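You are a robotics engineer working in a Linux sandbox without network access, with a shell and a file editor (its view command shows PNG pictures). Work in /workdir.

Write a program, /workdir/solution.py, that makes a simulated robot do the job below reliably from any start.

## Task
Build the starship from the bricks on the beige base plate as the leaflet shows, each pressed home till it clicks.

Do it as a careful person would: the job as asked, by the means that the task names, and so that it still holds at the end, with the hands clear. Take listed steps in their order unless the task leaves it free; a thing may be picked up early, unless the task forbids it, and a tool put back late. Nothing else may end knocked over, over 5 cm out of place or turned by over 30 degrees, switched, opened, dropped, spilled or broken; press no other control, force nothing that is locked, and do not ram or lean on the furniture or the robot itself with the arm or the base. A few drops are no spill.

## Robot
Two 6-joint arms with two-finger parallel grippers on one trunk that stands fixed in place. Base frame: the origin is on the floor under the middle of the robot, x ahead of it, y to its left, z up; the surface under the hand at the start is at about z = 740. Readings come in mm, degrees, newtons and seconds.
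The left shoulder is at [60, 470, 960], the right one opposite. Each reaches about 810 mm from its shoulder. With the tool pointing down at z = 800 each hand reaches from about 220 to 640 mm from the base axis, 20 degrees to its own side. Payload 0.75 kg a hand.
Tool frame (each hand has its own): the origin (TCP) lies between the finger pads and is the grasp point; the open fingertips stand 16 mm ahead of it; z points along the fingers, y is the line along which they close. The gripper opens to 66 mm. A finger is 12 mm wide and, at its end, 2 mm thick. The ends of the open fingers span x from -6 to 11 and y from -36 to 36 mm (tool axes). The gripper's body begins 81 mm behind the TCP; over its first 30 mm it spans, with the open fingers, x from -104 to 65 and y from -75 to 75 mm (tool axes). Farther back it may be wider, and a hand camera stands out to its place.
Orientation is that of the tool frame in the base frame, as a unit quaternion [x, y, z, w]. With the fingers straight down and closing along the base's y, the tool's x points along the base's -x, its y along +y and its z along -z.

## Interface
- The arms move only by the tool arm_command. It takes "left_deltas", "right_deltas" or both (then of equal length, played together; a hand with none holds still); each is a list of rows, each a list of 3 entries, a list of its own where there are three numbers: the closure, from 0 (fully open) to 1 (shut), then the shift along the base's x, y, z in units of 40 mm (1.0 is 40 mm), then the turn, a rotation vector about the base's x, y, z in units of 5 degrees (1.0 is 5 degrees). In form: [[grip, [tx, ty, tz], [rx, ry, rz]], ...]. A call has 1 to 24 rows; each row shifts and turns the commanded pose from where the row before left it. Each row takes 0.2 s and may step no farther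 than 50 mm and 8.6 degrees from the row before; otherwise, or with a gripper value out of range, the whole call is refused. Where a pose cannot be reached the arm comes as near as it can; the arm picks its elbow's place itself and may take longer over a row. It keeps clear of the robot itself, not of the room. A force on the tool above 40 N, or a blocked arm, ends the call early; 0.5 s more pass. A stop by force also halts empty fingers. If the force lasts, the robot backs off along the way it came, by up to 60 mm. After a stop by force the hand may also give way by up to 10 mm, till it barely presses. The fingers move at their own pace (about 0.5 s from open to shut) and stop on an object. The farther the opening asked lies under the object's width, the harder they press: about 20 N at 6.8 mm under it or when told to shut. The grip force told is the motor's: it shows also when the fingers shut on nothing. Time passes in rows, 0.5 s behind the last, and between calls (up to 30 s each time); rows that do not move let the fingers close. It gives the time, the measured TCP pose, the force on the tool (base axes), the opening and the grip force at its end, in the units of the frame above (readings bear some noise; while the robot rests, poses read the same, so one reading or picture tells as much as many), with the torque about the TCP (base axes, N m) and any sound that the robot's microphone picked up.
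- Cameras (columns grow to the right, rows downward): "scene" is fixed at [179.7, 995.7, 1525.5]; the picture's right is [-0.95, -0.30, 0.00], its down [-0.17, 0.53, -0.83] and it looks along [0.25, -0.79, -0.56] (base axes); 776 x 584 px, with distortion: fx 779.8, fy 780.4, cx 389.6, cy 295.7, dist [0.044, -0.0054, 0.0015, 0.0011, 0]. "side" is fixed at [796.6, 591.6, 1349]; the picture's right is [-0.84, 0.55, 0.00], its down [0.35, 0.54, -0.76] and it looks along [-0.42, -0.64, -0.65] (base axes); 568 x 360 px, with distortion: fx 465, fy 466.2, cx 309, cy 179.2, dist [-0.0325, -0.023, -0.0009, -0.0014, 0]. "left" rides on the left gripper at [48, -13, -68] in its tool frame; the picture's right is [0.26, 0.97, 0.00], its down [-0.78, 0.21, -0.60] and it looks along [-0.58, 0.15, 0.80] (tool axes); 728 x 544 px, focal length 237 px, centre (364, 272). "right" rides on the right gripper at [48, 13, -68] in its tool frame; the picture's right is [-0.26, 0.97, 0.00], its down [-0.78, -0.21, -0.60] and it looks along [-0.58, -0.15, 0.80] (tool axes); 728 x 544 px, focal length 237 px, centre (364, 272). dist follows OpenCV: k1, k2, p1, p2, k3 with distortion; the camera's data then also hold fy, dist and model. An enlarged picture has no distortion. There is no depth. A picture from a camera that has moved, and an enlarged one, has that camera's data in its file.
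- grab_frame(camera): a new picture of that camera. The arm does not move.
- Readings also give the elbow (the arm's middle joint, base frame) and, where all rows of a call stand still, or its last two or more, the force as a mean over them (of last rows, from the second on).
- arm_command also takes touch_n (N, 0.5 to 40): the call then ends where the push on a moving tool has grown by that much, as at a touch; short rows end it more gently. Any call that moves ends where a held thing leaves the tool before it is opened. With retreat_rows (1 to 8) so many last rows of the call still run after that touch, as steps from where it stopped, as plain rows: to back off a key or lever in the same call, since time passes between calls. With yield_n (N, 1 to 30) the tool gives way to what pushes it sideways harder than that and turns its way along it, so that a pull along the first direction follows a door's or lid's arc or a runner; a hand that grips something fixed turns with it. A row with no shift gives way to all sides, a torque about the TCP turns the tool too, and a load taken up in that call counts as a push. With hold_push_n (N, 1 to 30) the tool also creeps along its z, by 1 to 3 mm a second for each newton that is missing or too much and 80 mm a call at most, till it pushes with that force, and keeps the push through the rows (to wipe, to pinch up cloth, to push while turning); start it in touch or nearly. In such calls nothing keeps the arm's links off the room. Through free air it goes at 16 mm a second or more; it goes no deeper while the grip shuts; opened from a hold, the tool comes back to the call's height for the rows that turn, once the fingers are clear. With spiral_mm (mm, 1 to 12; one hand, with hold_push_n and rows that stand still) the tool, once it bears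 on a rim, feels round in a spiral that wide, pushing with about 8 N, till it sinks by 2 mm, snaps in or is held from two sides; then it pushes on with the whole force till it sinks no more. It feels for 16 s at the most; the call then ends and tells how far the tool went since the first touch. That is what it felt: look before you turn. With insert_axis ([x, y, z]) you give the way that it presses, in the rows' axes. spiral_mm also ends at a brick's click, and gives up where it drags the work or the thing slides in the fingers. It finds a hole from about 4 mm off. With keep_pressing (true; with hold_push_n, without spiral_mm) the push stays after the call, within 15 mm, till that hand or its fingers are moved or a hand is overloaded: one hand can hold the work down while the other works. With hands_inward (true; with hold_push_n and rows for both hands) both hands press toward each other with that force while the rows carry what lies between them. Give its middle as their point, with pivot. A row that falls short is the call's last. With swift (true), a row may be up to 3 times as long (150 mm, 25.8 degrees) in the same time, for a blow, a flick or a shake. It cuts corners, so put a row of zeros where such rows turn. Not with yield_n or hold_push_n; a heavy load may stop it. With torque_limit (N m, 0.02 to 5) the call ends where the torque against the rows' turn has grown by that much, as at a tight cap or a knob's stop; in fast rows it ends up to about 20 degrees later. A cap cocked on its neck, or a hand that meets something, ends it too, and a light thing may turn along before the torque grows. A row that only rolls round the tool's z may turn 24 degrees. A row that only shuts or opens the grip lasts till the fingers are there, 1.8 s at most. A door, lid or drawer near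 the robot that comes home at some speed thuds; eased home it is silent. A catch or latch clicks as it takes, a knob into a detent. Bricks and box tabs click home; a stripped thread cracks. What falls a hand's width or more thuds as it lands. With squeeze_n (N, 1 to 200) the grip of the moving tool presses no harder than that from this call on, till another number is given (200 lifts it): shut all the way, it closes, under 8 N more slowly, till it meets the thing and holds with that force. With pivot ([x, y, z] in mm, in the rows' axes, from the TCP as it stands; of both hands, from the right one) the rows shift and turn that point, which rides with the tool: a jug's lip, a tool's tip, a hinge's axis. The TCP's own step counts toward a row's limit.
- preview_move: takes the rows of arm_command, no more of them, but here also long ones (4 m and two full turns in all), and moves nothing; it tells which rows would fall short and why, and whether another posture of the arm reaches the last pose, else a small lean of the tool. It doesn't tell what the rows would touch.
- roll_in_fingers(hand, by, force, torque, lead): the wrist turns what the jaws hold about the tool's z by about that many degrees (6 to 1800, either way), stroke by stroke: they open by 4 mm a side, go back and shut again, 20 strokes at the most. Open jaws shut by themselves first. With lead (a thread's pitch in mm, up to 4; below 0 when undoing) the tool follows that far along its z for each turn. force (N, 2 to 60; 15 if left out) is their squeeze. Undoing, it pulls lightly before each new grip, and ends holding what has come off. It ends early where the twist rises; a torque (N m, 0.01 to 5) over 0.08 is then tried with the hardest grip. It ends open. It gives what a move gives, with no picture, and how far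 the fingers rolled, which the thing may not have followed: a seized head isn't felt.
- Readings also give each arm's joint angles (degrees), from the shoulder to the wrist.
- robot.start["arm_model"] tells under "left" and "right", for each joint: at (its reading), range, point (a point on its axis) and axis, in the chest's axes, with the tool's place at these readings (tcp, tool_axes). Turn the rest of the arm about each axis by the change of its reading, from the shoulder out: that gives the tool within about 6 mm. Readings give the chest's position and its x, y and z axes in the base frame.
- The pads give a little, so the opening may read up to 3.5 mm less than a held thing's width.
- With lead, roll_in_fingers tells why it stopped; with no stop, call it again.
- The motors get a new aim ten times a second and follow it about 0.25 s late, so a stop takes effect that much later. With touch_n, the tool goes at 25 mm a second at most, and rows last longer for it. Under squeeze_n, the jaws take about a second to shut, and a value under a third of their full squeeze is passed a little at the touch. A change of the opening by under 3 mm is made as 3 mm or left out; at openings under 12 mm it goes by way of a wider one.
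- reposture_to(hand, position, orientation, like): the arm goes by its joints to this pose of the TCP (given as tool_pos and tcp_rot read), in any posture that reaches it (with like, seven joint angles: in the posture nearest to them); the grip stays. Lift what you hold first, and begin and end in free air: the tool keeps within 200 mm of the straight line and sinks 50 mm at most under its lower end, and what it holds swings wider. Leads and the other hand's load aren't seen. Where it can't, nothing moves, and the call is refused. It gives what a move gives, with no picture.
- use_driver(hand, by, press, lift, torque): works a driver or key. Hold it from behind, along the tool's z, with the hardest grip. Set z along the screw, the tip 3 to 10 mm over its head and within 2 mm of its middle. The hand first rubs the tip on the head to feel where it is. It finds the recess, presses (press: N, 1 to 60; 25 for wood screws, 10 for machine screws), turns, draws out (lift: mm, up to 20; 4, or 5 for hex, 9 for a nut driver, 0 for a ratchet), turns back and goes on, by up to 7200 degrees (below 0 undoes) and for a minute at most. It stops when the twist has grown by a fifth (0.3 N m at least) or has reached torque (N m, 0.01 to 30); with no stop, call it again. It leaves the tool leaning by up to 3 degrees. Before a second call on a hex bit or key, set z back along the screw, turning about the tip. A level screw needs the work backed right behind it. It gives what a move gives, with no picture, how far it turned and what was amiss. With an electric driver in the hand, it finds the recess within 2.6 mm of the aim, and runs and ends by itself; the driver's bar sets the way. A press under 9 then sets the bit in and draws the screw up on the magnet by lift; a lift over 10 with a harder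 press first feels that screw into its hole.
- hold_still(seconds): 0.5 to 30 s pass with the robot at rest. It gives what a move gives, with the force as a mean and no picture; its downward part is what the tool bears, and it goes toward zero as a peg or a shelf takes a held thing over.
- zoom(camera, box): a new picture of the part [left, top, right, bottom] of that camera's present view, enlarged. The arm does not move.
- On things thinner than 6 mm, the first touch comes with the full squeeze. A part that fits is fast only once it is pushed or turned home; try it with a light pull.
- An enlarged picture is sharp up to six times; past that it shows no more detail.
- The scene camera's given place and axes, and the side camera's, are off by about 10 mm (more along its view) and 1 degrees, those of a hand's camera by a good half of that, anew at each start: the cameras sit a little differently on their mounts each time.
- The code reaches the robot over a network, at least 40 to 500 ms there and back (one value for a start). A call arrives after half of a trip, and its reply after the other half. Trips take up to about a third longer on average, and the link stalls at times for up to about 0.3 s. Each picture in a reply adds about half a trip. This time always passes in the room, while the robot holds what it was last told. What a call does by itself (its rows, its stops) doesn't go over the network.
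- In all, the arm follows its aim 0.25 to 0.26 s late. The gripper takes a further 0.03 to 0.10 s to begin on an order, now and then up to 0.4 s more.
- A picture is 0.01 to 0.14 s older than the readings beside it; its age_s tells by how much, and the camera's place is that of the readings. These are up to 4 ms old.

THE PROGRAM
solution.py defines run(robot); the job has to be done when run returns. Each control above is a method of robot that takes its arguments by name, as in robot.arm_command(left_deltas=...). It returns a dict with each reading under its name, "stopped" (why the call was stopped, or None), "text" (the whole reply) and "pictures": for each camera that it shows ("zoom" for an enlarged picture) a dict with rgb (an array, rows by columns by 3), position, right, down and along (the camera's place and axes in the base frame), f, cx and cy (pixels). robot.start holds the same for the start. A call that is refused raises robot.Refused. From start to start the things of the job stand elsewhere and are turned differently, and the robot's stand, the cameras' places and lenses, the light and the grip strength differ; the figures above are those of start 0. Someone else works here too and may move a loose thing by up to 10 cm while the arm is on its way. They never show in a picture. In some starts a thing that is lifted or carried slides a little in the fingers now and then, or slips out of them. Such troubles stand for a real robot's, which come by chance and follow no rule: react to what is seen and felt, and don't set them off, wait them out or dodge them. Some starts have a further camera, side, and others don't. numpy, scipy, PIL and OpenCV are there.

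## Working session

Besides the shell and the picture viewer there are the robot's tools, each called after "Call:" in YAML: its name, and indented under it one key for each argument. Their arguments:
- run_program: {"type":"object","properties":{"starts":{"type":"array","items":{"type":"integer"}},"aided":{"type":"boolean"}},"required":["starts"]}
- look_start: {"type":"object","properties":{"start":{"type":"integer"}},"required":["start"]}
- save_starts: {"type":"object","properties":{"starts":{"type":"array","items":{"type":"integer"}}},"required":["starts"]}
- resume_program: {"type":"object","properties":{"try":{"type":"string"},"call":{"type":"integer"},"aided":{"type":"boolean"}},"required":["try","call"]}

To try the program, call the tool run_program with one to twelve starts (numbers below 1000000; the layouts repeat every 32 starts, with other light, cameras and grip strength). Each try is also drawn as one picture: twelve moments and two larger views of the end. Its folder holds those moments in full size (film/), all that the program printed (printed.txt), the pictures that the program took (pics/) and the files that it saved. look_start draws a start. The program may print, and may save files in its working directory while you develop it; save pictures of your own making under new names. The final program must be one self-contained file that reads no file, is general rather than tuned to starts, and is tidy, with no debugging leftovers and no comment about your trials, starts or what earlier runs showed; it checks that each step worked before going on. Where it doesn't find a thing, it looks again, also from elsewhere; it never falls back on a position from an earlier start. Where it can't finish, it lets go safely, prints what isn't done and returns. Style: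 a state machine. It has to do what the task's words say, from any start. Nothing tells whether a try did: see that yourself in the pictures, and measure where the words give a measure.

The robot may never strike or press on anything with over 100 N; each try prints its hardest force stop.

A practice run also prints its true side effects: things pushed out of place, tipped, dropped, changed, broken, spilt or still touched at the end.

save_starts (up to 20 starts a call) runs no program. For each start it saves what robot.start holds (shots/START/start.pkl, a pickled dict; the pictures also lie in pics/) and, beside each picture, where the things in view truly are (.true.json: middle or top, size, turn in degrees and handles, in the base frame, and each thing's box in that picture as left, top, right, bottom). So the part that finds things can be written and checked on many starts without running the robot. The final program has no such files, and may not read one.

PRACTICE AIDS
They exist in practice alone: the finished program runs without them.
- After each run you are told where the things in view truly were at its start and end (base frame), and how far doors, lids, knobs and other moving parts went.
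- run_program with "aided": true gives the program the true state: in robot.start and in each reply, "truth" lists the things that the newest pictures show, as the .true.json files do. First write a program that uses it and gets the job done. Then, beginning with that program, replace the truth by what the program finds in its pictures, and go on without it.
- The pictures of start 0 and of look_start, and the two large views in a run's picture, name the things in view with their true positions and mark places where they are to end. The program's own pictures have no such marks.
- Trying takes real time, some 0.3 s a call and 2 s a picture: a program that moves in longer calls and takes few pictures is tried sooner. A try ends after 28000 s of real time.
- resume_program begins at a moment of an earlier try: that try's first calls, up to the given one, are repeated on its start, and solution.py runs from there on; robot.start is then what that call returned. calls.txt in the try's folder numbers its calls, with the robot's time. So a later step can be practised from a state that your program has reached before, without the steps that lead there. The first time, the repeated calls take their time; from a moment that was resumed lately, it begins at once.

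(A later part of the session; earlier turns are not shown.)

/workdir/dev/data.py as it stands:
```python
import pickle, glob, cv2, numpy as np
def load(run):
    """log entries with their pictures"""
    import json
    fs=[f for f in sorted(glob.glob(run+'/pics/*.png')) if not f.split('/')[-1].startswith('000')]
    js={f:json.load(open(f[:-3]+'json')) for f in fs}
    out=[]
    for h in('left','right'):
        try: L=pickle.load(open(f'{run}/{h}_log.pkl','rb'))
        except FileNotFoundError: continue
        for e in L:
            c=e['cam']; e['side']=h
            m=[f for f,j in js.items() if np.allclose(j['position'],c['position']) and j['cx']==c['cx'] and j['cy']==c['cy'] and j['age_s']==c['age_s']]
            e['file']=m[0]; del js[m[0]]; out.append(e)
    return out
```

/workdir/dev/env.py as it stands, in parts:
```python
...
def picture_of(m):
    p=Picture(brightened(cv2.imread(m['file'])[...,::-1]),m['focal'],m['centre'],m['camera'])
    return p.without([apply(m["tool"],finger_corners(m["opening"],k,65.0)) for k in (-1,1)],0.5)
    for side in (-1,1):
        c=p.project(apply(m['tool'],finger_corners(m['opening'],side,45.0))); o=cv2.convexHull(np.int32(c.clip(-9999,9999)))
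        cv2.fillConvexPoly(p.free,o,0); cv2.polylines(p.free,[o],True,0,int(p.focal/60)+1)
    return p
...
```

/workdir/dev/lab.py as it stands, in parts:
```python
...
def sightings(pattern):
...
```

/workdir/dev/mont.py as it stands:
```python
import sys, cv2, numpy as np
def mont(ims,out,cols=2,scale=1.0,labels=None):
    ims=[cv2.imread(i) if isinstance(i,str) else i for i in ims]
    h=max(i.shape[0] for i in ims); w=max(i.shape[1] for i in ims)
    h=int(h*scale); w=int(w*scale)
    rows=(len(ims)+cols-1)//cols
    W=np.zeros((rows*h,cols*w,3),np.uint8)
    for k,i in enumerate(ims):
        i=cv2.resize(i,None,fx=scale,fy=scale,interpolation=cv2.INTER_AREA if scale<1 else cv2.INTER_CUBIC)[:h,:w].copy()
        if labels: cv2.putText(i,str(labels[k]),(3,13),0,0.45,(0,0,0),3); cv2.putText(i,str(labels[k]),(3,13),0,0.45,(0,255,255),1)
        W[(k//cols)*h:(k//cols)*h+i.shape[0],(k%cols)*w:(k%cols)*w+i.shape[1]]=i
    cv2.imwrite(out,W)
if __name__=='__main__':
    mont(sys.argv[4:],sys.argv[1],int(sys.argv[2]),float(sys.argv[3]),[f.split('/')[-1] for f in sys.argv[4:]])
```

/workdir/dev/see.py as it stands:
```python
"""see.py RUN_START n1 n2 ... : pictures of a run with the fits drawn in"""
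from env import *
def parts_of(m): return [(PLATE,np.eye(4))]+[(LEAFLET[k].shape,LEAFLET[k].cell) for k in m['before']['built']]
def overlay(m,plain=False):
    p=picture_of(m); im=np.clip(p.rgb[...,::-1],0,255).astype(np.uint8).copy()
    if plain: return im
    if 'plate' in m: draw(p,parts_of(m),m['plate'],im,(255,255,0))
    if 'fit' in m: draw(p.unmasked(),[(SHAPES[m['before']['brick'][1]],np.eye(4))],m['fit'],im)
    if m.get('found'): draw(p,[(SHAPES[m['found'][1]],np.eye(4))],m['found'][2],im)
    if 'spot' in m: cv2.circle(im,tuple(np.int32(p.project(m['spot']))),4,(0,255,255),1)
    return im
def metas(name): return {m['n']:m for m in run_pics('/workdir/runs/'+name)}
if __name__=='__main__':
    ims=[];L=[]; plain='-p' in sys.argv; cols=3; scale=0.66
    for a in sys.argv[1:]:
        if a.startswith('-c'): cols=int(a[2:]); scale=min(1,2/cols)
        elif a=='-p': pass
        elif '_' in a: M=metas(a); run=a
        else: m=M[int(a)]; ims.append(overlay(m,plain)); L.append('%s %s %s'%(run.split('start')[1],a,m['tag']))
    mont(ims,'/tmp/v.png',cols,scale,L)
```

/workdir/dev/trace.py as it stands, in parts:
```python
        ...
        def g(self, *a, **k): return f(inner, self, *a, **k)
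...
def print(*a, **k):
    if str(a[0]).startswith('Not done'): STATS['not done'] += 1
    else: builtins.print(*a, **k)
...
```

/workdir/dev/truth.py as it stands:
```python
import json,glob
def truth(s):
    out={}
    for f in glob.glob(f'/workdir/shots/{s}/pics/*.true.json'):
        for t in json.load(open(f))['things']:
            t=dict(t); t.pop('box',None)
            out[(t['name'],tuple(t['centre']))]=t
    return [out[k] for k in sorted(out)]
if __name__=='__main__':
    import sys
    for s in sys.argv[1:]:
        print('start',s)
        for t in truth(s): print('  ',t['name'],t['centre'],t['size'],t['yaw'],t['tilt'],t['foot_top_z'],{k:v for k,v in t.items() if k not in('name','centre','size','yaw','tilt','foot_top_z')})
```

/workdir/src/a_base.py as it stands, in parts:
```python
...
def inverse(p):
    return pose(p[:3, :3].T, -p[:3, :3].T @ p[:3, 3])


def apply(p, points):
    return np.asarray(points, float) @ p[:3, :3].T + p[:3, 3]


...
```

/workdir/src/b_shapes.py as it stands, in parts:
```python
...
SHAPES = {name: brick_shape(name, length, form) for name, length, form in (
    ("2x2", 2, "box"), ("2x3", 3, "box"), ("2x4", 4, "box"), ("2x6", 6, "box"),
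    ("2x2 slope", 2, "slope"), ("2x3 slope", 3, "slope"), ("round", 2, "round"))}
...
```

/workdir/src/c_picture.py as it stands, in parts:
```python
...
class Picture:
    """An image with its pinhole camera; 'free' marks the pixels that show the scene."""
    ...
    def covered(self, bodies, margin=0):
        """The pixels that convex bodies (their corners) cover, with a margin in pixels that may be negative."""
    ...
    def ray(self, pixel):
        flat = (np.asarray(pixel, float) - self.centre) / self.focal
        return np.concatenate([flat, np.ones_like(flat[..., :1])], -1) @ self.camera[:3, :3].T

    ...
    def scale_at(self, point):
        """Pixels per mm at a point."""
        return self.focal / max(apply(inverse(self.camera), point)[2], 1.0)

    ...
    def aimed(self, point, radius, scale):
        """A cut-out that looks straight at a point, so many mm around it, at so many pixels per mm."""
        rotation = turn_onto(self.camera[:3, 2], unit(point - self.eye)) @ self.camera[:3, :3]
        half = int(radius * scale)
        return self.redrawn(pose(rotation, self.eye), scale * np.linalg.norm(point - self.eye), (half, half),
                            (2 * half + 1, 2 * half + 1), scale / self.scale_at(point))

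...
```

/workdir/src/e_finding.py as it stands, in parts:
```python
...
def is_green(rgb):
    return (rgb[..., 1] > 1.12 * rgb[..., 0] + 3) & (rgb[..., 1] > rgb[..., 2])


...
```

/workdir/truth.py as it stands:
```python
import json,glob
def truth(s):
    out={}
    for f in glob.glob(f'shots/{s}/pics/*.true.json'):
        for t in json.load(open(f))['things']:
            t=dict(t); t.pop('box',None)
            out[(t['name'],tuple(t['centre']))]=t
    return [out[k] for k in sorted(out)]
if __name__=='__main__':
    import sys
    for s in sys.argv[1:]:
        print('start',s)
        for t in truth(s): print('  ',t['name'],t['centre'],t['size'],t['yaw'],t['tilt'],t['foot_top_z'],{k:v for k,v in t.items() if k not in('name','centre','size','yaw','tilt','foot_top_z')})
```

Call:
resume_program:
  try: "028_start5"
  call: 293
  aided: true

```text
start 5: the program ran to its end; ended at 662 s after 63 calls; force stops 2, the hardest at 50 N; side effects: none; picture: runs/029_start5/film.png
truly, at the start (base frame, mm): beige base plate middle [518.0, -42.0, 751.0], turned -110.0 degrees; dark grey two-by-four brick middle [380.0, 7.0, 755.0], turned -84.0 degrees; dark grey two-by-four brick middle [339.0, 26.0, 755.0], turned 103.0 degrees; white two-by-three sloped brick middle [296.0, -343.0, 746.0], turned -133.0 degrees; white two-by-four brick middle [303.0, -32.0, 746.0], turned -41.0 degrees; white two-by-four brick middle [298.0, -156.0, 746.0], turned -83.0 degrees; red two-by-two sloped brick middle [429.0, 124.0, 755.0], turned -92.0 degrees; red two-by-two sloped brick middle [324.0, -81.0, 746.0], turned 9.0 degrees; grey two-by-six brick middle [450.0, -240.0, 755.0], turned -52.0 degrees; grey two-by-six brick middle [483.0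, 120.0, 755.0], turned 87.0 degrees; black two-by-two brick middle [427.0, 171.0, 755.0], turned -90.0 degrees; white two-by-three brick middle [284.0, -229.0, 746.0], turned -43.0 degrees; white two-by-two sloped brick middle [398.0, 92.0, 755.0], turned -5.0 degrees; black round brick middle [553.0, -294.0, 755.0], turned 113.0 degrees; black round brick middle [480.0, 188.0, 755.0], turned 95.0 degrees; red two-by-four brick middle [303.0, 183.0, 746.0], turned -23.0 degrees
truly, at the end (base frame, mm): beige base plate middle [470.0, -82.0, 751.0], turned -105.0 degrees; dark grey two-by-four brick middle [464.0, -105.0, 758.0], turned -105.0 degrees; dark grey two-by-four brick middle [472.0, -74.0, 758.0], turned 75.0 degrees; white two-by-three sloped brick middle [479.0, -47.0, 758.0], turned 75.0 degrees; white two-by-four brick middle [303.0, -32.0, 746.0], turned -41.0 degrees; white two-by-four brick middle [298.0, -156.0, 746.0], turned -83.0 degrees; red two-by-two sloped brick middle [429.0, 124.0, 755.0], turned -92.0 degrees; red two-by-two sloped brick middle [324.0, -81.0, 746.0], turned 9.0 degrees; grey two-by-six brick middle [450.0, -240.0, 755.0], turned -52.0 degrees; grey two-by-six brick middle [483.0, 120.0, 755.0], turned 87.0 degrees; black two-by-two brick middle [427.0, 171.0, 755.0], turned -90.0 degrees; white two-by-three brick middle [284.0, -229.0, 746.0], turned -43.0 degrees; white two-by-two sloped brick middle [398.0, 92.0, 755.0], turned -5.0 degrees; black round brick middle [553.0, -294.0, 755.0], turned 113.0 degrees; black round brick middle [480.0, 188.0, 755.0], turned 95.0 degrees; red two-by-four brick middle [303.0, 183.0, 746.0], turned -23.0 degrees
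built 4 t=661 real=1081 grasp=0 missed=0 set_down=0 dropped=0 search=0 land=0 hook=0 level=0 press=0 tamp=0 stop=0
```

```bash
cd /workdir; grep -v " text " runs/029_start5/log.txt | cut -c1-200
```

```text
[293] resumed; joints off by [-0. -0.  0. -0.  0.  0.] ['stopped', 'text', 'time', 'left_tool_pos', 'left_tcp_rot', 'left_force', 'left_ft_torque', 'left_grip_width', 'left_grip_force', 'left_joint an
[297]    settle True 1 [-0.6 -0.9 -0.6 -0.2  0.4  0.3]
[299]    push 15 F [4.2, 3.2, 13.2]
[299] at [ 2.3 -0.7  2.7]
[301]      HEARD click
[301]    push 24 F [0.8, 0.4, 22.5]
[301] at [ 2.4 -0.4  2.2]
[303]    push 31 F [3.3, 3.2, 29.1]
[303] at [ 2.3 -0.1  1.9]
[305]    push 35 F [2.3, 4.0, 33.8]
[305] at [ 2.3 -0.1  1.8]
[307]    push 0 F [-4.2, -3.2, 0.7]
[310]    verify   out [-0.48 0.14] h -0.63 rot [ 0.7  2.7 -0. ] mid h -0.26 mis 0.36 b 1.00 pl 0.81 0.92 [-0.8  0.7  0.   0.1] Fz -2.5
[312]    settle True 0 [-0.3 -0.4 -1.   0.4 -0.2 -0.1]
[314]    push 15 F [-1.2, -1.5, 11.6]
[314] at [ 7.8  0.7 -0.4]
[316]    push 24 F [4.6, 4.8, 20.7]
[316] at [ 7.4  1.  -0.8]
[318]    push 31 F [-0.2, 1.6, 27.3]
[318] at [ 6.4  1.8 -1. ]
[320]    push 35 F [-0.4, 0.5, 30.6]
[320] at [ 5.7  2.3 -1. ]
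[322]    push 0 F [-1.4, -2.5, 0.2]
[325]    verify   out [-0.36 0.10] h -0.18 rot [ 0.1 -0.3  0.3] mid h -0.23 mis 0.11 b 1.00 pl 0.83 0.91 [-3.8  1.7 -0.1  0.7] Fz -2.0
[325] REGRIP
[329]    settle True 2 [ 0.9  0.4  0.8  0.7 -0.2  0.7]
[330]    settle True 0 [-0.1 -0.6 -0.2  0.1 -0.   0.3]
[333]    hold True 0.69 [-0.3  0.1 -1.8  1.  -2.6 -0.3] y -0.03 w 14.7 32.7
[333]    verify   out [-0.40 0.12] h 1.25 rot [0.7 2.5 0.2] mid h 1.57 mis 0.44 b 0.69 pl 0.76 0.82 [ 0.1 -0.1 -0.  -0. ] Fz 2.2
[334]    push 10 F [-0.5, 0.0, 7.9]
[335]      HEARD pop
[335] rocked 3
[337]    hold True 0.78 [-0.5 -0.1  0.9 -0.5 -1.   0. ] y -0.15 w 14.7 33.0
[337]    verify   out [-0.60 0.06] h -0.56 rot [ 0.4  3.9 -0.2] mid h 0.01 mis 0.54 b 0.78 pl 0.76 0.82 [-1.1  0.7 -0.1  0.7] Fz 7.0
[338]    push 10 F [-0.9, 0.1, 7.6]
[339]      HEARD click, pop
[339] rocked 6
[341]    hold True 0.83 [-0.1 -0.1 -0.3 -0.2 -0.7 -0.3] y -0.20 w 14.7 32.5
[341]    verify   out [-0.85 0.11] h -0.91 rot [ 0.3  5.4 -0.4] mid h -0.10 mis 0.76 b 0.83 pl 0.75 0.82 [-1.4  0.6  0.   0.9] Fz 7.9
[342]    push 10 F [-0.2, 0.5, 6.6]
[343]      HEARD click, pop
[343] rocked 10
[345]    hold True 0.95 [-0.3 -0.   0.2 -0.2 -0.7 -0. ] y -0.23 w 14.7 32.7
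[345]    verify   out [-1.15 0.15] h -1.66 rot [ 0.1  6.6 -0.6]  b 0.95 pl 0.75 0.81 [-1.3  0.4 -0.1  0.7] Fz 10.5
[346]    push 15 F [-0.3, -0.6, 11.3]
[347]      HEARD click, pop
[347] rocked 15
[349]    hold True 0.89 [-0.4 -0.   0.5 -0.2  0.1 -0. ] y -0.27 w 14.7 33.4
[349]    verify   out [-1.44 0.19] h -2.84 rot [-0.   7.1 -0.8]  b 0.89 pl 0.75 0.81 [-0.8  0.2 -0.2  0.5] Fz 15.8
[350]    push 22 F [0.1, 2.4, 20.3]
[351] rocked 3
[353]    verify   out [-1.55 0.07] h -3.24 rot [ 0.2  7.5 -0.6]  b 0.89 pl 0.76 0.81 [-1.7  1.4  0.1 -0.1] Fz 20.1
[354]    push 2 F [2.1, -0.3, 0.4]
[356] built 4 t=661 real=1081 grasp=0 missed=0 set_down=0 dropped=0 search=0 land=0 hook=0 level=0 press=0 tamp=0 stop=0
```

```bash
cd /workdir; python3 dev/summ.py 028_start8 028_start14; grep -v " text " runs/028_start8/log.txt | sed -n '/SURVEY/,/LAY_OUT/p' | cut -c1-130 | head -70; python3 dev/truth.py 8 | cut -c1-110
```

```text
== 028_start8 grip ['30.8']
  91 t 173 LAY_OUT  cost 0.1 missing ['dark grey 2x4', 'dark grey 2x4']
  94 t 202 dk 2x4           2 r c0.1  t0   T0 Lhhhvvv Lhv 15 22* |-0.20|
 149 t 263 SEARCH 
 163 t 296 dk 2x4           2 r c0.2  t0   T0 Lhv 15 22* |-0.09|
 197 t 338 white 2x3S       3 r c2.4  t0   T0 Lhv 15* |1.92|
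 228 t 379 white 2x4        4 r c0.8  t0   T0 Lhv 15 22* |0.30|
 265 t 426 SEARCH 
 277 t 455 SEARCH 
 339 t 582 SEARCH 
== 028_start14 grip ['21.8']
  94 t 178 LAY_OUT  cost 2.0 missing ['grey 2x6', 'grey 2x6']
  96 t 212 dk 2x4           2 l c1.3  t0   T0 Lhhv 15 22* |0.05|
 137 t 265 dk 2x4           2 r c9.9  t0    SET_DOWN
 155 t 299 dk 2x4           2 l c3.0  t9   T9 Lhhhv 15* 22 |0.18|
 195 t 345 white 2x3S       3 l c5.7  t15  T15 Lhhv 15* 22 |2.19|
 230 t 385 SEARCH 
 245 t 424 SEARCH 
 308 t 579 white 2x4        4 r c7.5  t0    SET_DOWN
 329 t 616 white 2x4        4 l c1.3  t0   T0 Lhhhv 15 22 |0.55| TAMP 24 31 37*! 46 |-0.12|
 387 t 684 white 2x4        4 r c10.0 t5    SET_DOWN
 407 t 721 white 2x4        4 l c4.1  t10  T9 Lhv 15 22* |1.42|
 442 t 761 red 2x2S         5 l c1.3  t5   T4 Lhv 15* |-0.49|
 472 t 799 red 2x2S         5 l c6.2  t-9  T-6 Lhhv* 15 |-0.91|
 510 t 847 grey 2x6         6 l c0.4  t0   T0 Lhv 15 22 |-0.07| TAMP* 24 |-0.11|
 554 t 896 SEARCH 
 567 t 924 SEARCH 
 628 t1049 grey 2x6         6 r c8.9  t4    SET_DOWN
 651 t1089 grey 2x6         6 l c3.4  t9   T9 Lhhhv 15 22 |2.94| TAMP 24* 31 |2.03|
 704 t1152 black 2x2        7 l c3.4  t0   T0 Lhv 15* |0.14|
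 736 t1195 white 2x3        7 r c10.8 t15   SET_DOWN
 758 t1231 white 2x3        7 l c3.8  t10  T10 Lhhv 15* 22 |2.34|
 796 t1276 white 2x2S       8 l c6.8  t20  T19 Lhvvv Lhhhvvv Lhhv 15* |0.65|
 875 t1371 black round      9 l c2.4  t0   T0 Lhvvv Lhhvv 15 22 |0.69| TAMP* 24 |0.48|
 946 t1454 black round      9 r c11.3 t0    SET_DOWN
 961 t1476 SEARCH 
 987 t1534 black round      9 l c5.5  t15  T14 Lhv 15* |-0.45|
1023 t1579 red 2x4         10 l c1.5  t4   T4 Lhv 15 22 |0.47| TAMP 24* 31 |-0.06|
1076 t1641 blue 2x2S       11 l c2.1  t5   T4 Lhhhv* 15 |1.31|
1112 t1685 red 2x2S        12 l c18.8 t20  tw29 
1126 t1700 FINISH  SET_DOWN
[35] SURVEY t=69 [ 0.6  0.5 -0.9 -0.  -0.8 -0.1] [-0.4  0.1  0.1 -0.7  1.4 -3.1]
[60] IDENTIFY t=111 
[62]    id 62 [ 384. -297.  754.] white 2x4 0.86 [-4.9  6.7  0.4] down [ 0.  0. -1.] 1.5s
[63]    id 63 [362. -37. 754.] grey 2x6 0.92 [ 0.4  0.5 -3.1] down [-0. -0. -1.] 1.5s
[64]    id 64 [ 357. -173.  754.] white 2x2 slope 0.92 [-3.5  0.2  1. ] down [ 0.  0. -1.] 1.5s
[65]    id 65 [ 293. -133.  746.] white 2x3 slope 0.77 [ 1.7 -8.5 -1.5] down [-0. -0. -1.] 1.6s
[67]    id 67 [ 558. -289.  754.] black round 0.87 [-0.2  0.5 -4. ] down [-0.  0. -1.] 1.5s
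[68]    id 68 [ 503. -399.  754.] dark grey 2x4 0.72 [ 1.9  3.8 -1.1] down [ 0.  0. -1.] 1.6s
[69]    id 69 [ 509. -349.  754.] red 2x2 slope 0.93 [-1.2 -1.4  0.2] down [-0.  0. -1.] 1.5s
[70]    id 70 [ 599. -462.  754.] none 1.6s
[71]    id 71 [ 529. -464.  754.] none 1.7s
[73]    id 73 [ 381. -525.  746.] white 2x3 0.88 [ 0.4 -1.8 -1.1] down [ 0.  0. -1.] 1.5s
[74]    id 74 [ 339. -459.  754.] none 1.6s
[75]      travel miss [ 2.  -1.6 -7.3 -0.1  0.2  0.1] joints [32. 39. 61.  1. 60.  2.]
[76]    id 76 [ 609. -123.  746.] grey 2x6 0.92 [-11.3   4.1   7.6] down [ 0.  0. -1.] 1.7s
[78]    id 78 [487.  31. 754.] grey 2x6 0.91 [ -3.6 -14.6  -0.4] down [-0.  0. -1.] 1.3s
[79]    id 79 [432.  22. 754.] red 2x2 slope 0.85 [-2.9 -2.   1.2] down [ 0.  0. -1.] 1.7s
[80]    id 80 [441.  79. 754.] black 2x2 0.91 [-3.1  4.2 -2.6] down [-0. -0. -1.] 1.5s
[81]    id 81 [546.  91. 754.] red 2x2 slope 0.88 [-4.3  1.2  0.2] down [-0. -0. -1.] 1.6s
[82]    id 82 [485.  82. 754.] black round 0.84 [-2.1  4.9 -4. ] down [-0. -0. -1.] 1.7s
[83]    id 83 [527.  38. 754.] white 2x4 0.90 [ 6.5  5.7 -0.1] down [-0. -0. -1.] 1.8s
[86]    id 86 [292.  77. 746.] red 2x2 slope 0.88 [ 1.2 -1.4 -0.8] down [ 0.  0. -1.] 1.6s
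[87]    id 87 [345. 172. 754.] none 1.8s
[89]    id 89 [594. 173. 754.] blue 2x2 slope 0.90 [-0.  -0.4  0.1] down [-0. -0. -1.] 1.9s
[90]    id 90 [508. 265. 746.] red 2x4 0.89 [ -1.3 -10.3  -0.4] down [ 0.  0. -1.] 1.7s
[91]    id 91 [459. 179. 746.] white 2x3 slope 0.79 [5.9 3.5 6.7] down [ 0.2  0.3 -0.9] 1.7s
[91]    id 70 [ 599. -462.  754.] none 5.2s
[91]    id 71 [ 529. -464.  754.] none 1.8s
[91]    id 74 [ 339. -459.  754.] none 4.7s
[91]    id 87 [345. 172. 754.] none 4.6s
[91] LAY_OUT t=173 
[151] SURVEY t=267 [ 0.6  0.5 -0.9 -0.  -0.8 -0.1] [-0.4  0.1  0.1 -0.7  1.4 -3.1]
[151] IDENTIFY t=267 
[153]    id 153 [361. -38. 754.] dark grey 2x4 0.84 [ 6.7  1.4 -0.2] down [-0. -0. -1.] 1.2s
[155]    id 155 [ 597. -119.  754.] grey 2x6 0.91 [-0.1  0.5 -0.4] down [ 0.  0. -1.] 1.1s
[158]      travel miss [ 2.1  2.1 -5.4  0.3  0.   0.1] joints [45. 46. 60.  1. 57. -1.]
[159]    id 159 [483.  16. 754.] grey 2x6 0.87 [ 0.5 -0.7  0.2] down [-0.  0. -1.] 1.2s
[159] CHOOSE t=285 built 1, loose 18 drift [ 2.2  2.3 -1.4]
[159] INSPECT t=285 dark grey 2x4 for 2 at [368. -37. 754.]: right cost 0.2 tilt 0 heading 12 twist 0 opening 24
[163]    id 163 [368. -37. 754.] dark grey 2x4 0.88 [ 0.3 -0.  -0.9] down [-0. -0. -1.] 1.1s
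[163] GRASP t=296 dark grey 2x4 for 2 at [368. -37. 754.]: right cost 0.2 tilt 0 heading 12 twist 0 opening 24 corr [ 0.4 -0.  -0.
[169]    settle True 0 [-0.4 -0.2  0.7  0.2  0.1  0.3]
[172]    hold True 0.92 [ 0.3  0.1 -0.6 -0.3 -0.1  0.1] y 0.07 w 14.6 30.8
[172] APPROACH t=307 cost 0.5
[172]    corners [(-1, -1), (-1, 1)] tilt 0 heading 7 bearing 42 J [43. 41. 84.  0. 54. 37.] away [-1.  0.]
[175]    hold True 0.92 [ 0.  0.  0.  0. -0.  0.] y 0.07 w 14.6 31.5
[175]    approach out [0.82 1.51] h 28.00 rot [ 9.1 -7.1 -0. ]  b 0.92 pl 0.83 0.81 [ 0.8 -0.1 -0.9  0. ] Fz 1.9
[175] LAND t=310 
[179]    hold True 0.92 [ 0.  0.  0.  0. -0.  0.] y 0.07 w 14.6 31.0
[179]    land     out [1.49 1.16] h 0.80 rot [ 9.1 -7.   0.1]  b 0.92 pl 0.87 0.97 [-0.9 -0.6 -0.1 -0.1] Fz 5.2
[180]       slide meant [-2.4 -2.1] got [-3.4 -2.   0.5] joints [  8   4 -12 -30 -86  39]
[182]    hold True 0.92 [ 0.  0.  0.  0. -0.  0.] y 0.07 w 14.6 30.4
[182]    hook     out [-0.14 -0.14] h 0.82 rot [ 9.4 -7.9  0.1]  b 0.92 pl 0.85 0.98 [-1.8 -0.6  0.5 -0.1] Fz 3.3
[185]    hold True 0.92 [ 0.  0.  0.  0. -0.  0.] y 0.07 w 14.6 31.4
[185]    level    out [-0.08 -0.03] h 0.83 rot [ 0.1 -0.4  0. ] mid h 0.92 mis 0.07 b 0.92 pl 0.79 0.70 [-2.3 -1.6 -0.7 -0.1] Fz 5
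[186]    push 15 F [0.1, -0.7, 11.4]
[189]    hold True 0.92 [ 0.  0.  0.  0. -0.  0.] y 0.07 w 14.6 31.1
[189]    press    out [-0.09 0.00] h 0.27 rot [-0.3 -0.   0.1] mid h 0.25 mis 0.33 b 0.92 pl 0.79 0.70 [ 0.8  0.5 -0.1 -0.1] Fz 15
[190]    push 22 F [-0.2, 1.7, 18.8]
[191]      HEARD click
[192]    push 2 F [-2.3, -1.7, 0.4]
[192] RELEASE t=330 
[195]    verify   out [-0.05 -0.34] h -0.28 rot [2.4 0.1 0.1] mid h -0.09 mis 0.55 b 0.92 pl 0.82 0.86 [-0.3 -0.6  0.1 -0.1] Fz -3
[195] CHOOSE t=333 built 2, loose 17 drift [ 5.4  5.6 -2. ]
[195] INSPECT t=333 white 2x3 slope for 3 at [ 295. -141.  745.]: right cost 2.4 tilt 0 heading -77 twist 0 opening 24
[197]    id 197 [ 295. -141.  745.] white 2x3 slope 0.81 [-1.3 -0.6 -0.6] down [-0. -0. -1.] 1.0s
[197] GRASP t=338 white 2x3 slope for 3 at [ 294. -142.  745.]: right cost 2.4 tilt 0 heading -77 twist 0 opening 24 corr [-0.  -0
[204]    settle True 1 [ 0.6  0.1  0.5 -0.3  0.2  0. ]
[207]    hold True 0.84 [-0.   0.  -0.5  0.3  0.2  0. ] y 0.05 w 14.6 30.9
[207] APPROACH t=350 cost 0.5
start 8
   beige base plate [442.0, -139.0, 751.0] [112.0, 112.0, 5.0] -170.0 0 [749.0, 754.0] {}
   black round brick [480.0, 88.0, 755.0] [16.0, 16.0, 11.0] 95.0 0 [749.0, 760.0] {}
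   black round brick [559.0, -284.0, 755.0] [16.0, 16.0, 11.0] 156.0 0 [749.0, 760.0] {}
   black two-by-two brick [437.0, 85.0, 755.0] [16.0, 16.0, 11.0] -37.0 0 [749.0, 760.0] {}
   dark grey two-by-four brick [369.0, -34.0, 755.0] [32.0, 16.0, 11.0] -167.0 0 [749.0, 760.0] {}
   dark grey two-by-four brick [509.0, -390.0, 755.0] [32.0, 16.0, 11.0] -138.0 0 [749.0, 760.0] {}
   grey two-by-six brick [483.0, 20.0, 755.0] [48.0, 16.0, 11.0] 87.0 0 [749.0, 760.0] {}
   grey two-by-six brick [598.0, -113.0, 755.0] [48.0, 16.0, 11.0] 155.0 0 [749.0, 760.0] {}
   red two-by-four brick [502.0, 259.0, 746.0] [32.0, 16.0, 11.0] -101.0 0 [740.0, 751.0] {}
   red two-by-two sloped brick [429.0, 24.0, 755.0] [16.0, 16.0, 11.0] -92.0 0 [749.0, 760.0] {}
   red two-by-two sloped brick [512.0, -344.0, 755.0] [16.0, 16.0, 11.0] -34.0 0 [749.0, 760.0] {}
   white two-by-four brick [382.0, -288.0, 755.0] [32.0, 16.0, 11.0] -58.0 0 [749.0, 760.0] {}
   white two-by-four brick [533.0, 48.0, 755.0] [32.0, 16.0, 11.0] 9.0 0 [749.0, 760.0] {}
   white two-by-three brick [387.0, -522.0, 746.0] [24.0, 16.0, 11.0] 124.0 0 [740.0, 751.0] {}
   white two-by-three sloped brick [296.0, -139.0, 746.0] [24.0, 16.0, 11.0] -77.0 0 [740.0, 751.0] {}
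   white two-by-two sloped brick [355.0, -170.0, 755.0] [16.0, 16.0, 11.0] 169.0 0 [749.0, 760.0] {}
```

```bash
cd /workdir; grep -v " text " runs/028_start8/log.txt | sed -n '/^\[260\]/,$p' | cut -c1-130 | grep -v "travel miss" | head -64; cd dev; python3 see.py -c3 028_start8 63 153 83 265 91 87
```

```text
(no output)
```

View /tmp/v.png

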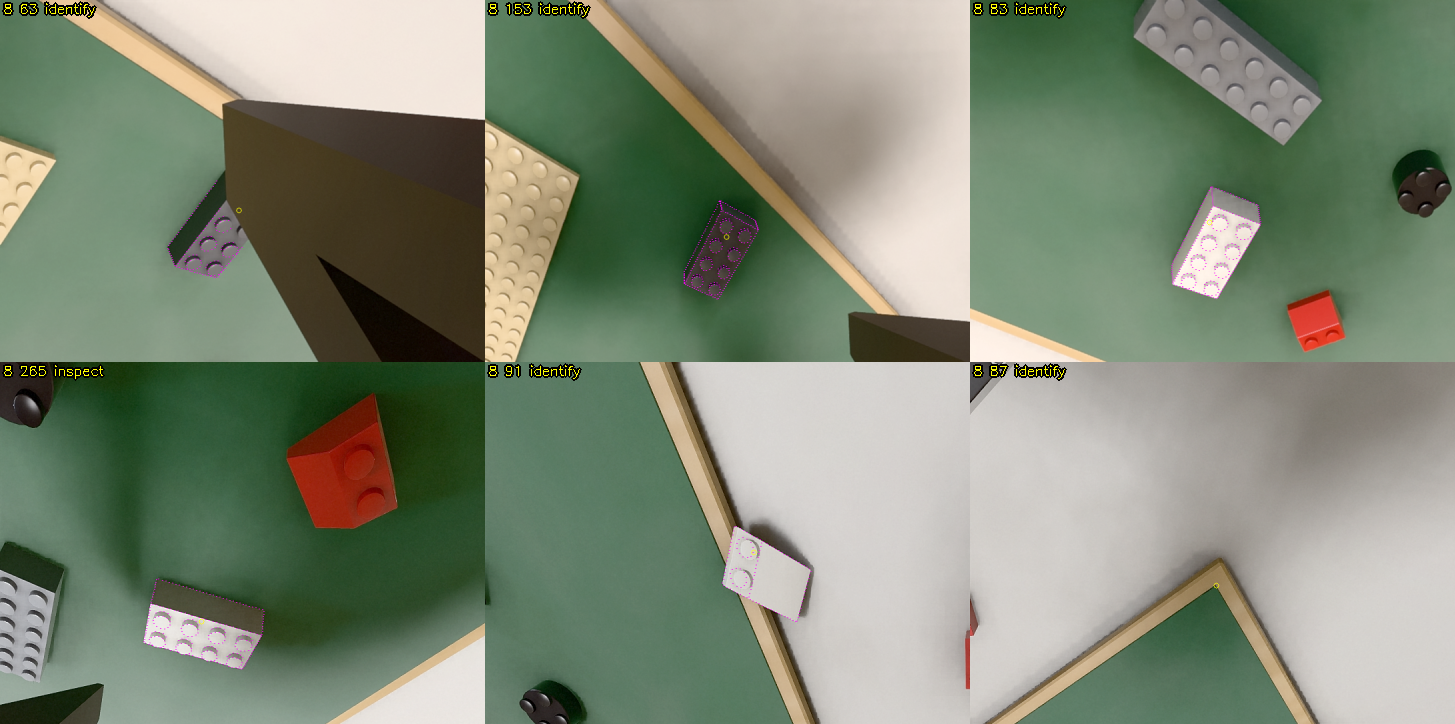

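```bash
cd /workdir; grep -v " text " runs/028_start8/log.txt | awk -F'[][]' '$2>=258' | cut -c1-130 | grep -v "travel miss" | head -50; echo; grep -v " text " runs/028_start14/log.txt | grep -A7 -B3 "SEARCH" | cut -c1-130 | grep -v "travel miss\|SURVEY\|IDENTIFY\|find_plate"
```

```text
[258]    push 2 F [0.8, 0.2, 0.8]
[258] RELEASE t=414 
[261]    verify   out [0.02 -0.15] h 0.16 rot [0.3 0.8 0.1] mid h 0.30 mis 0.36 b 0.87 pl 0.81 0.86 [ 0.3  0.4  0.5 -0.2] Fz -3.2
[261] CHOOSE t=417 built 4, loose 15 drift [ 4.9  3.8 -3.2]
[261] INSPECT t=417 white 2x4 for 4 at [534.  44. 754.]: left cost 14.6 tilt 29 heading -81 twist 0 opening 40
[265]    id 265 [534.  44. 754.] dark grey 2x4 0.92 [ 0.8 -1.4  0.4] down [-0.  0. -1.] 1.1s
[265] CHOOSE t=426 built 4, loose 15 drift [ 4.9  3.8 -3.2]
[265] SEARCH t=426 
[269]    find_plate True [ 0.5  0.2  0.3 -0.  -0.1 -0. ]
[269] SURVEY t=437 [ 0.6  0.5 -0.9 -0.  -0.8 -0.1] [-0.4  0.1  0.1 -0.7  1.4 -3.1]
[269] IDENTIFY t=437 
[271]    id 271 [ 448. -177.  758.] none 1.3s
[275]    id 275 [535.  42. 754.] white 2x4 0.88 [-0.   0.6  0.3] down [-0.  0. -1.] 1.3s
[275] CHOOSE t=450 built 4, loose 15 drift [ 5.5  4.  -3.3]
[275] INSPECT t=450 white 2x4 for 4 at [535.  43. 754.]: left cost 14.9 tilt 30 heading -81 twist 0 opening 40
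[277]    id 277 [535.  43. 754.] dark grey 2x4 0.92 [-0.4  0.1  0.5] down [-0.  0. -1.] 1.3s
[277] CHOOSE t=455 built 4, loose 15 drift [ 5.5  4.  -3.3]
[277] SEARCH t=455 
[281]    find_plate True [-0.1 -0.1  0.   0.   0.1 -0.1]
[281] SURVEY t=466 [ 0.6  0.5 -0.9 -0.  -0.8 -0.1] [-0.4  0.1  0.1 -0.7  1.4 -3.1]
[306] IDENTIFY t=509 
[308]    id 308 [345. 173. 754.] none 1.4s
[309]    id 309 [393. 175. 754.] none 1.5s
[311]    id 311 [515. 173. 754.] none 1.7s
[312]    id 312 [547. 172. 754.] none 1.4s
[314]    id 314 [534.  42. 754.] white 2x4 0.91 [0.1 0.3 0.4] down [-0. -0. -1.] 1.4s
[318]    id 318 [ 448. -178.  758.] none 1.4s
[320]    id 320 [ 690. -197.  746.] none 1.2s
[322]    id 322 [ 690. -336.  746.] none 1.4s
[324]    id 324 [ 598. -462.  754.] none 1.3s
[325]    id 325 [ 530. -463.  754.] none 1.4s
[326]    id 326 [ 561. -463.  754.] none 1.3s
[328]    id 328 [ 487. -463.  754.] none 1.3s
[329]    id 329 [ 449. -463.  754.] none 1.4s
[331]    id 331 [ 410. -461.  754.] none 1.2s
[333]    id 333 [ 339. -460.  754.] none 1.4s
[335]    id 335 [ 507. -571.  746.] none 1.5s
[335] CHOOSE t=571 built 4, loose 15 drift [ 5.4  4.  -3.4]
[335] INSPECT t=571 white 2x4 for 4 at [535.  43. 754.]: left cost 14.9 tilt 30 heading -81 twist 0 opening 40
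[339]    id 339 [535.  43. 754.] dark grey 2x4 0.92 [-0.6  0.4  0.5] down [-0.  0. -1.] 1.3s
[339] CHOOSE t=582 built 4, loose 15 drift [ 5.4  4.  -3.4]
[339] SEARCH t=582 
[343]    find_plate True [-0.3  0.  -0.1 -0.1  0.   0.1]
[343] SURVEY t=593 [ 0.6  0.5 -0.9 -0.  -0.8 -0.1] [-0.4  0.1  0.1 -0.7  1.4 -3.1]
[368] IDENTIFY t=636 
[370]    id 370 [507. 254. 745.] red 2x4 0.90 [ 0.  -0.5  0.4] down [-0.  0. -1.] 1.1s
[372]    id 372 [465. 182. 751.] none 1.2s
[373]    id 373 [459. 179. 746.] none 1.3s
[374]    id 374 [513. 172. 754.] none 1.2s
[375]    id 375 [549. 171. 754.] none 1.3s

[227] RELEASE t=382 
[230]    verify   out [-1.42 0.25] h 1.96 rot [0.9 1.  0.5] mid h 2.19 mis 0.78 b 0.69 pl 0.78 0.87 [-1.5  1.   0.3 -0.4] Fz -2.6
[230] CHOOSE t=385 built 3, loose 17 drift [ 0.8  2.8 -0.8]
[230] SEARCH t=385 
[234]    id 234 [445. 288. 754.] black 2x2 0.75 [-0.4  0.9  0.3] down [-0. -0. -1.] 1.2s
[238]    id 238 [418. -64. 754.] white 2x4 0.85 [0.1 0.5 0.4] down [ 0. -0. -1.] 1.0s
--
[243] CHOOSE t=414 built 3, loose 16 drift [ 0.2  2.4 -0.9]
[243] INSPECT t=414 white 2x4 for 4 at [419. -64. 754.]: right cost 7.3 tilt 0 heading 1 twist 0 opening 24
[245]    id 245 [419. -64. 754.] none 1.0s
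[245] SEARCH t=424 
[276]    id 276 [ 341. -257.  754.] none 1.3s
--
[551]    push 0 F [2.7, -2.6, 1.6]
[554]    verify   out [0.07 -0.10] h -0.29 rot [ 0.9 -0.3  0.1] mid h -0.11 mis 0.39 b 0.66 pl 0.77 0.83 [ 0.3 -0.4 -0.2 -0. ] Fz 
[554] CHOOSE t=896 built 8, loose 11 drift [-8.   4.3 -4.1]
[554] SEARCH t=896 
[558]    id 558 [440. 103. 758.] none 1.4s
[559]    id 559 [427.  64. 758.] grey 2x6 0.93 [ 7.  12.8 -3.1] down [-0.  -0.1 -1. ] 1.1s
[563]    id 563 [ 553. -246.  754.] white 2x3 0.76 [-4.4 -2.1  0.3] down [-0. -0. -1.] 1.2s
[563] CHOOSE t=914 built 8, loose 12 drift [-7.7  4.2 -4. ]
[563] INSPECT t=914 grey 2x6 for 6 at [434.  77. 755.]: left cost 42.0! tilt 5 heading 0 twist 0 opening 24
[567]    id 567 [434.  77. 755.] none 1.9s
[567] SEARCH t=924 
[596]    id 596 [ 341. -257.  754.] none 1.3s
[598]    id 598 [ 415. -257.  754.] none 1.4s
--
[956] SET_DOWN t=1465 
[956]    setting_down 13.9 [384. -18. 770.] tilt 5 heading 45
[961]    id 961 [382. -19. 754.] none 1.9s
[961] SEARCH t=1476 
[976]    id 976 [ 343. -255.  754.] none 1.3s
```

```bash
cd /workdir; grep -v " text " runs/028_start3/log.txt | sed -n '/IDENTIFY/,/LAY_OUT/p' | cut -c1-120 | grep -v "travel miss" | head -60 | awk '{$1="";$2="";print}' | cut -c1-90;  cd dev; python3 see.py -c4 028_start14 245 559 567 961 234 563 558 238
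```

```text
  t=181
  89 [438. 133. 754.] black 2x2 0.87 [-0.1 -0.8 -3. ] down [-0. 0. -1.] 1.4s
  90 [302. 93. 746.] red 2x2 slope 0.87 [-1.6 -3.4 -4.5] down [-0. -0. -1.] 1.5s
  91 [341. 225. 754.] none 2.0s
  93 [589. 115. 754.] red 2x4 0.87 [-0.1 -5.2 -3.1] down [ 0. 0. -1.] 1.8s
  94 [483. 57. 754.] grey 2x6 0.87 [-2.1 14.6 -0.7] down [-0. 0. -1.] 1.5s
  95 [429. 75. 754.] red 2x2 slope 0.93 [-1.9 0.7 -0.4] down [-0. 0. -1.] 1.6s
  96 [552. 19. 754.] blue 2x2 slope 0.85 [-1.2 1.2 -2.5] down [-0. 0. -1.] 1.4s
  97 [479. 139. 754.] black round 0.76 [-1. -0.8 -5.8] down [ 0. -0. -1.] 1.6s
  98 [599. 225. 754.] none 2.1s
  100 [498. 290. 746.] white 2x3 slope 0.83 [ 8.2 4.9 -1.9] down [-0. 0. -1.] 1.6s
  102 [634. 210. 746.] none 1.7s
  105 [ 557. -273. 754.] dark grey 2x4 0.75 [ 1.7 -2.7 -1.3] down [-0. 0. -1.] 1.4s
  106 [ 593. -183. 754.] white 2x4 0.89 [-11.4 5.7 -2.4] down [-0. 0. -1.] 1.8s
  108 [ 473. -359. 754.] black 2x2 0.81 [10.7 7.9 0.9] down [-0.1 0.2 -1. ] 1.6s
  109 [ 573. -453. 746.] black round 0.80 [ 3.7 2. -5.7] down [-0. -0. -1.] 1.8s
  110 [ 549. -355. 754.] white 2x3 slope 0.85 [ 1.4 -6.5 -2.7] down [-0. -0. -1.] 1.6s
  111 [ 600. -410. 754.] none 1.8s
  112 [ 688. -314. 746.] none 1.6s
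  114 [ 289. -369. 746.] white 2x4 0.77 [6.1 6. 6.4] down [ 0.1 0.1 -1. ] 1.6s
  115 [ 341. -413. 754.] none 2.0s
  117 [ 346. -255. 754.] red 2x2 slope 0.81 [-2.1 2.5 1.4] down [ 0. 0. -1.] 1.5s
  118 [ 307. -267. 746.] none 1.5s
  119 [ 374. -145. 754.] white 2x2 slope 0.86 [-3.4 1.4 -0.5] down [-0. 0. -1.] 1.6s
  120 [ 295. -229. 746.] grey 2x6 0.79 [ 4.5 -15.6 -3.3] down [ 0. -0. -1.] 1.3s
  122 [ 338. -109. 754.] white 2x3 0.83 [0.2 2.3 1.5] down [-0. -0. -1.] 1.2s
  91 [341. 225. 754.] none 6.6s
  98 [599. 225. 754.] none 6.9s
  102 [634. 210. 746.] none 6.7s
  111 [ 600. -410. 754.] none 6.5s
  112 [ 688. -314. 746.] none 5.8s
  115 [ 341. -413. 754.] none 6.8s
  t=256
  t=337
  165 [455. -73. 758.] none 1.2s
  167 [ 483. -350. 754.] dark grey 2x4 0.82 [-7.3 -2.3 -2. ] down [ 0. -0. -1.] 1.1s
  171 [436. 133. 754.] black 2x2 0.87 [-0. -0.1 -1. ] down [ 0. 0. -1.] 1.0s
  165 [455. -73. 758.] none 3.4s
  t=354 built 1, loose 17 drift [ 4.6 2.3 -0.8]
  t=354 dark grey 2x4 for 2 at [ 475. -353. 754.]: right cost 3.2 tilt 9 heading 36 twist 
  175 [ 475. -353. 754.] dark grey 2x4 0.81 [ 0.6 0.7 -2.5] down [ 0. -0. -1.] 1.0s
  t=366 dark grey 2x4 for 2 at [ 475. -353. 754.]: right cost 3.2 tilt 9 heading 36 twist 
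  True 2 [ 0. 0.7 -0.6 0.2 0.7 0. ]
  True 0.87 [-0.2 0. 0.6 -0.6 0.6 0.3] y 0.03 w 14.6 28.0
  t=379 cost 3.0
  [(1, -1)] tilt 10 heading 13 bearing 42 J [41. 54. 59. 1. 58. 35.] away [1. 0.]
  out [0.30 1.55] h 22.51 rot [8.8 7.4 0.1] b 0.87 pl 0.78 0.97 [-0.6 -0.2 -1.2 0.1] Fz 1.
  t=383
  out [2.79 0.87] h 1.77 rot [9.3 6.6 0. ] b 0.87 pl 0.80 0.97 [ 0.2 -0.5 -0.2 0.1] Fz 6.8
  meant [-1.9 0. ] got [-1.4 0.2 -1. ] joints [ 0 29 -44 7 73 0]
  out [1.10 1.36] h 0.67 rot [9.2 7.2 0. ] b 0.87 pl 0.81 0.97 [ 0.3 -0.3 0.1 -0. ] Fz 4.0
  meant [-2. -2.3] got [-2.4 -2.2 -0.1] joints [ 30 23 -52 -8 81 21]
  out [-0.05 -0.04] h 0.48 rot [ 8.9 7.7 -0.1] b 0.87 pl 0.80 0.95 [-1.3 -0.7 0.1 0.3] Fz 
  out [0.08 0.04] h 1.11 rot [ 0.2 -0.5 -0.1] mid h 1.01 mis 0.10 b 0.87 pl 0.78 0.95 [ 2.
  15 F [3.0, 2.6, 14.0]
  True 0.82 [-0. 0. -0.3 -0. -1. -0.1] y 0.07 w 14.6 27.8
  out [0.16 -0.07] h 0.48 rot [ 0.3 -1.3 0.1] mid h 0.21 mis 0.46 b 0.82 pl 0.80 0.95 [-0.
  22 F [4.6, 4.3, 22.4]
  click
  2 F [-1.6, -1.0, 0.4]
```

View /tmp/v.png

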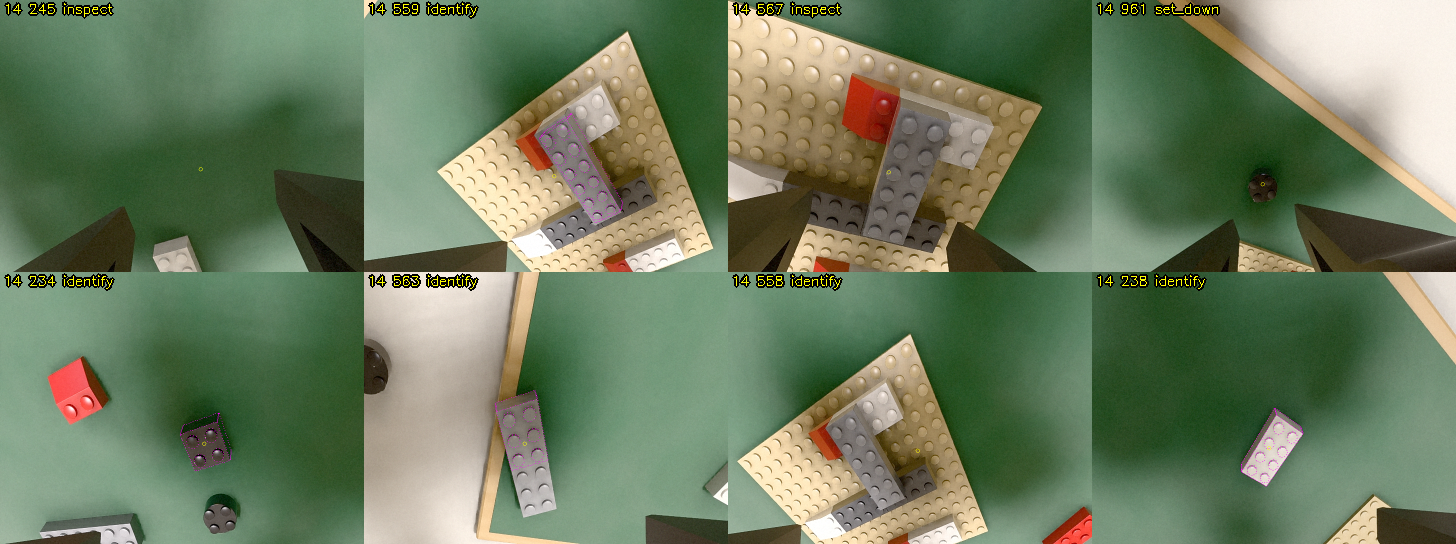

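```bash
cd /workdir/dev; cat > col4.py <<'E'
from lab import *
rows=[]
for m in sightings('02[1-8]_start*'):
    if not m.get('found') or not m['true']: continue
    (col,name),c,t=m['true']
    if name!=m['found'][1] or (m['tag']=='set_down'): continue
    p=picture_of(m); sh=SHAPES[name]; w=m['found'][2]
    v=p.aimed(w[:3,3],48,min(5,p.scale_at(w[:3,3])))
    rows.append(dict(run=m['run'],n=m['n'],col=col,name=name,rgb=np.float16(v.rgb),free=v.free,focal=v.focal,centre=v.centre,camera=v.camera,pose=w,tag=m['tag']))
pickle.dump(rows,open('/tmp/col.pkl','wb')); print(len(rows),Counter(r['col'] for r in rows))
E
time python3 col4.py
```

```text
337 Counter({'white': 124, 'black': 57, 'dark grey': 53, 'red': 53, 'grey': 50})
real	0m7.455s
user	0m6.389s
sys	0m1.130s
```

```bash
cd /workdir/dev; cat > col5.py <<'E'
from env import *
rows=pickle.load(open('/tmp/col.pkl','rb'))
def faces(p,shape,where):
    body,scale=[apply(where,shape.corners)],p.scale_at(where[:3,3])
    inner=p.covered(body,-0.7*scale)&(p.free>0)
    rays=p.ray(np.argwhere(inner)[:,::-1])@where[:3,:3]; eye=apply(inverse(where),p.eye)
    n,d=shape.planes[:,:3],shape.planes[:,3]
    t=-(n@eye+d)/np.minimum(rays@n.T,-1e-9); t[rays@n.T>=0]=-1e9
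    up=(n@where[2,:3])[t.argmax(1)]
    around=p.rgb[p.covered(body,22*scale)&~p.covered(body,6*scale)&(p.free>0)]
    board=is_green(around); paper=1.85*np.median(around[board,1]) if board.mean()>0.4 else np.percentile(around[~board,1],60)
    return p.rgb[inner],up,paper,board.mean()>0.4
F=[]
for r in rows:
    p=Picture(np.float32(r['rgb']),r['focal'],r['centre'],r['camera'],r['free'])
    px,up,paper,b=faces(p,SHAPES[r['name']],r['pose']); g=px[:,1]/paper
    top,side=g[up>0.6],g[up<=0.6]
    F.append((r['col'],r['name'],r['run'],r['n'],r['tag'],b,*np.percentile(top,(10,50)),np.median(side) if len(side)>30 else np.nan,np.percentile(g,(10,30,50)).mean()))
for col in ('white','grey','dark grey','black'):
    A=np.array([f[6:] for f in F if f[0]==col]); print(col,len(A))
    for k,nm in enumerate(('top10','top50','side','old')): print('   ',nm,np.nanpercentile(A[:,k],(0,2,10,50,90,98,100)))
print([ (f[2:6],np.round(f[6:],2).tolist()) for f in sorted((f for f in F if f[0]=='white'),key=lambda f:f[6])[:5]])
print([ (f[2:6],np.round(f[6:],2).tolist()) for f in sorted((f for f in F if f[0]=='dark grey'),key=lambda f:-f[6])[:5]])
E
python3 col5.py
```

```text
white 124
    top10 [0.76 0.78 0.84 0.97 1.1  1.2  1.24]
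    top50 [0.87 0.91 0.94 1.04 1.21 1.37 1.5 ]
    side [0.34 0.38 0.46 0.65 0.84 0.94 1.07]
    old [0.55 0.57 0.75 0.92 1.1  1.15 1.25]
grey 50
    top10 [0.05 0.05 0.38 0.57 0.69 0.75 0.81]
    top50 [0.26 0.28 0.52 0.69 0.84 0.92 0.93]
    side [0.25 0.26 0.28 0.43 0.66 0.68 0.84]
    old [0.17 0.17 0.44 0.56 0.68 0.72 0.74]
dark grey 53
    top10 [-0.    0.    0.17  0.3   0.47  0.52  0.54]
    top50 [0.09 0.09 0.24 0.43 0.58 0.78 0.8 ]
    side [0.16 0.16 0.19 0.35 0.51 0.64 0.68]
    old [0.14 0.15 0.21 0.34 0.5  0.6  0.64]
black 57
    top10 [0.05 0.09 0.13 0.19 0.26 0.29 0.3 ]
    top50 [0.11 0.16 0.19 0.3  0.43 0.57 0.67]
    side [0.12 0.13 0.15 0.24 0.39 0.46 0.48]
    old [0.09 0.14 0.16 0.24 0.32 0.37 0.42]
[(('028_start24', 68, 'identify', np.True_), [0.76, 0.91, 0.49, 0.64]), (('028_start8', 265, 'inspect', np.True_), [0.76, 1.05, 0.38, 0.55]), (('028_start8', 339, 'inspect', np.True_), [0.78, 1.07, 0.38, 0.57]), (('028_start8', 381, 'identify', np.True_), [0.79, 0.94, 0.34, 0.63]), (('028_start8', 277, 'inspect', np.True_), [0.79, 1.06, 0.38, 0.56])]
[(('028_start14', 62, 'identify', np.False_), [0.54, 0.69, 0.5, 0.57]), (('028_start24', 67, 'identify', np.False_), [0.52, 0.78, 0.55, 0.64]), (('028_start24', 77, 'identify', np.True_), [0.5, 0.6, 0.35, 0.49]), (('022_start9', 124, 'identify', np.False_), [0.47, 0.59, 0.64, 0.54]), (('028_start6', 62, 'identify', np.False_), [0.47, 0.53, 0.51, 0.5])]
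```

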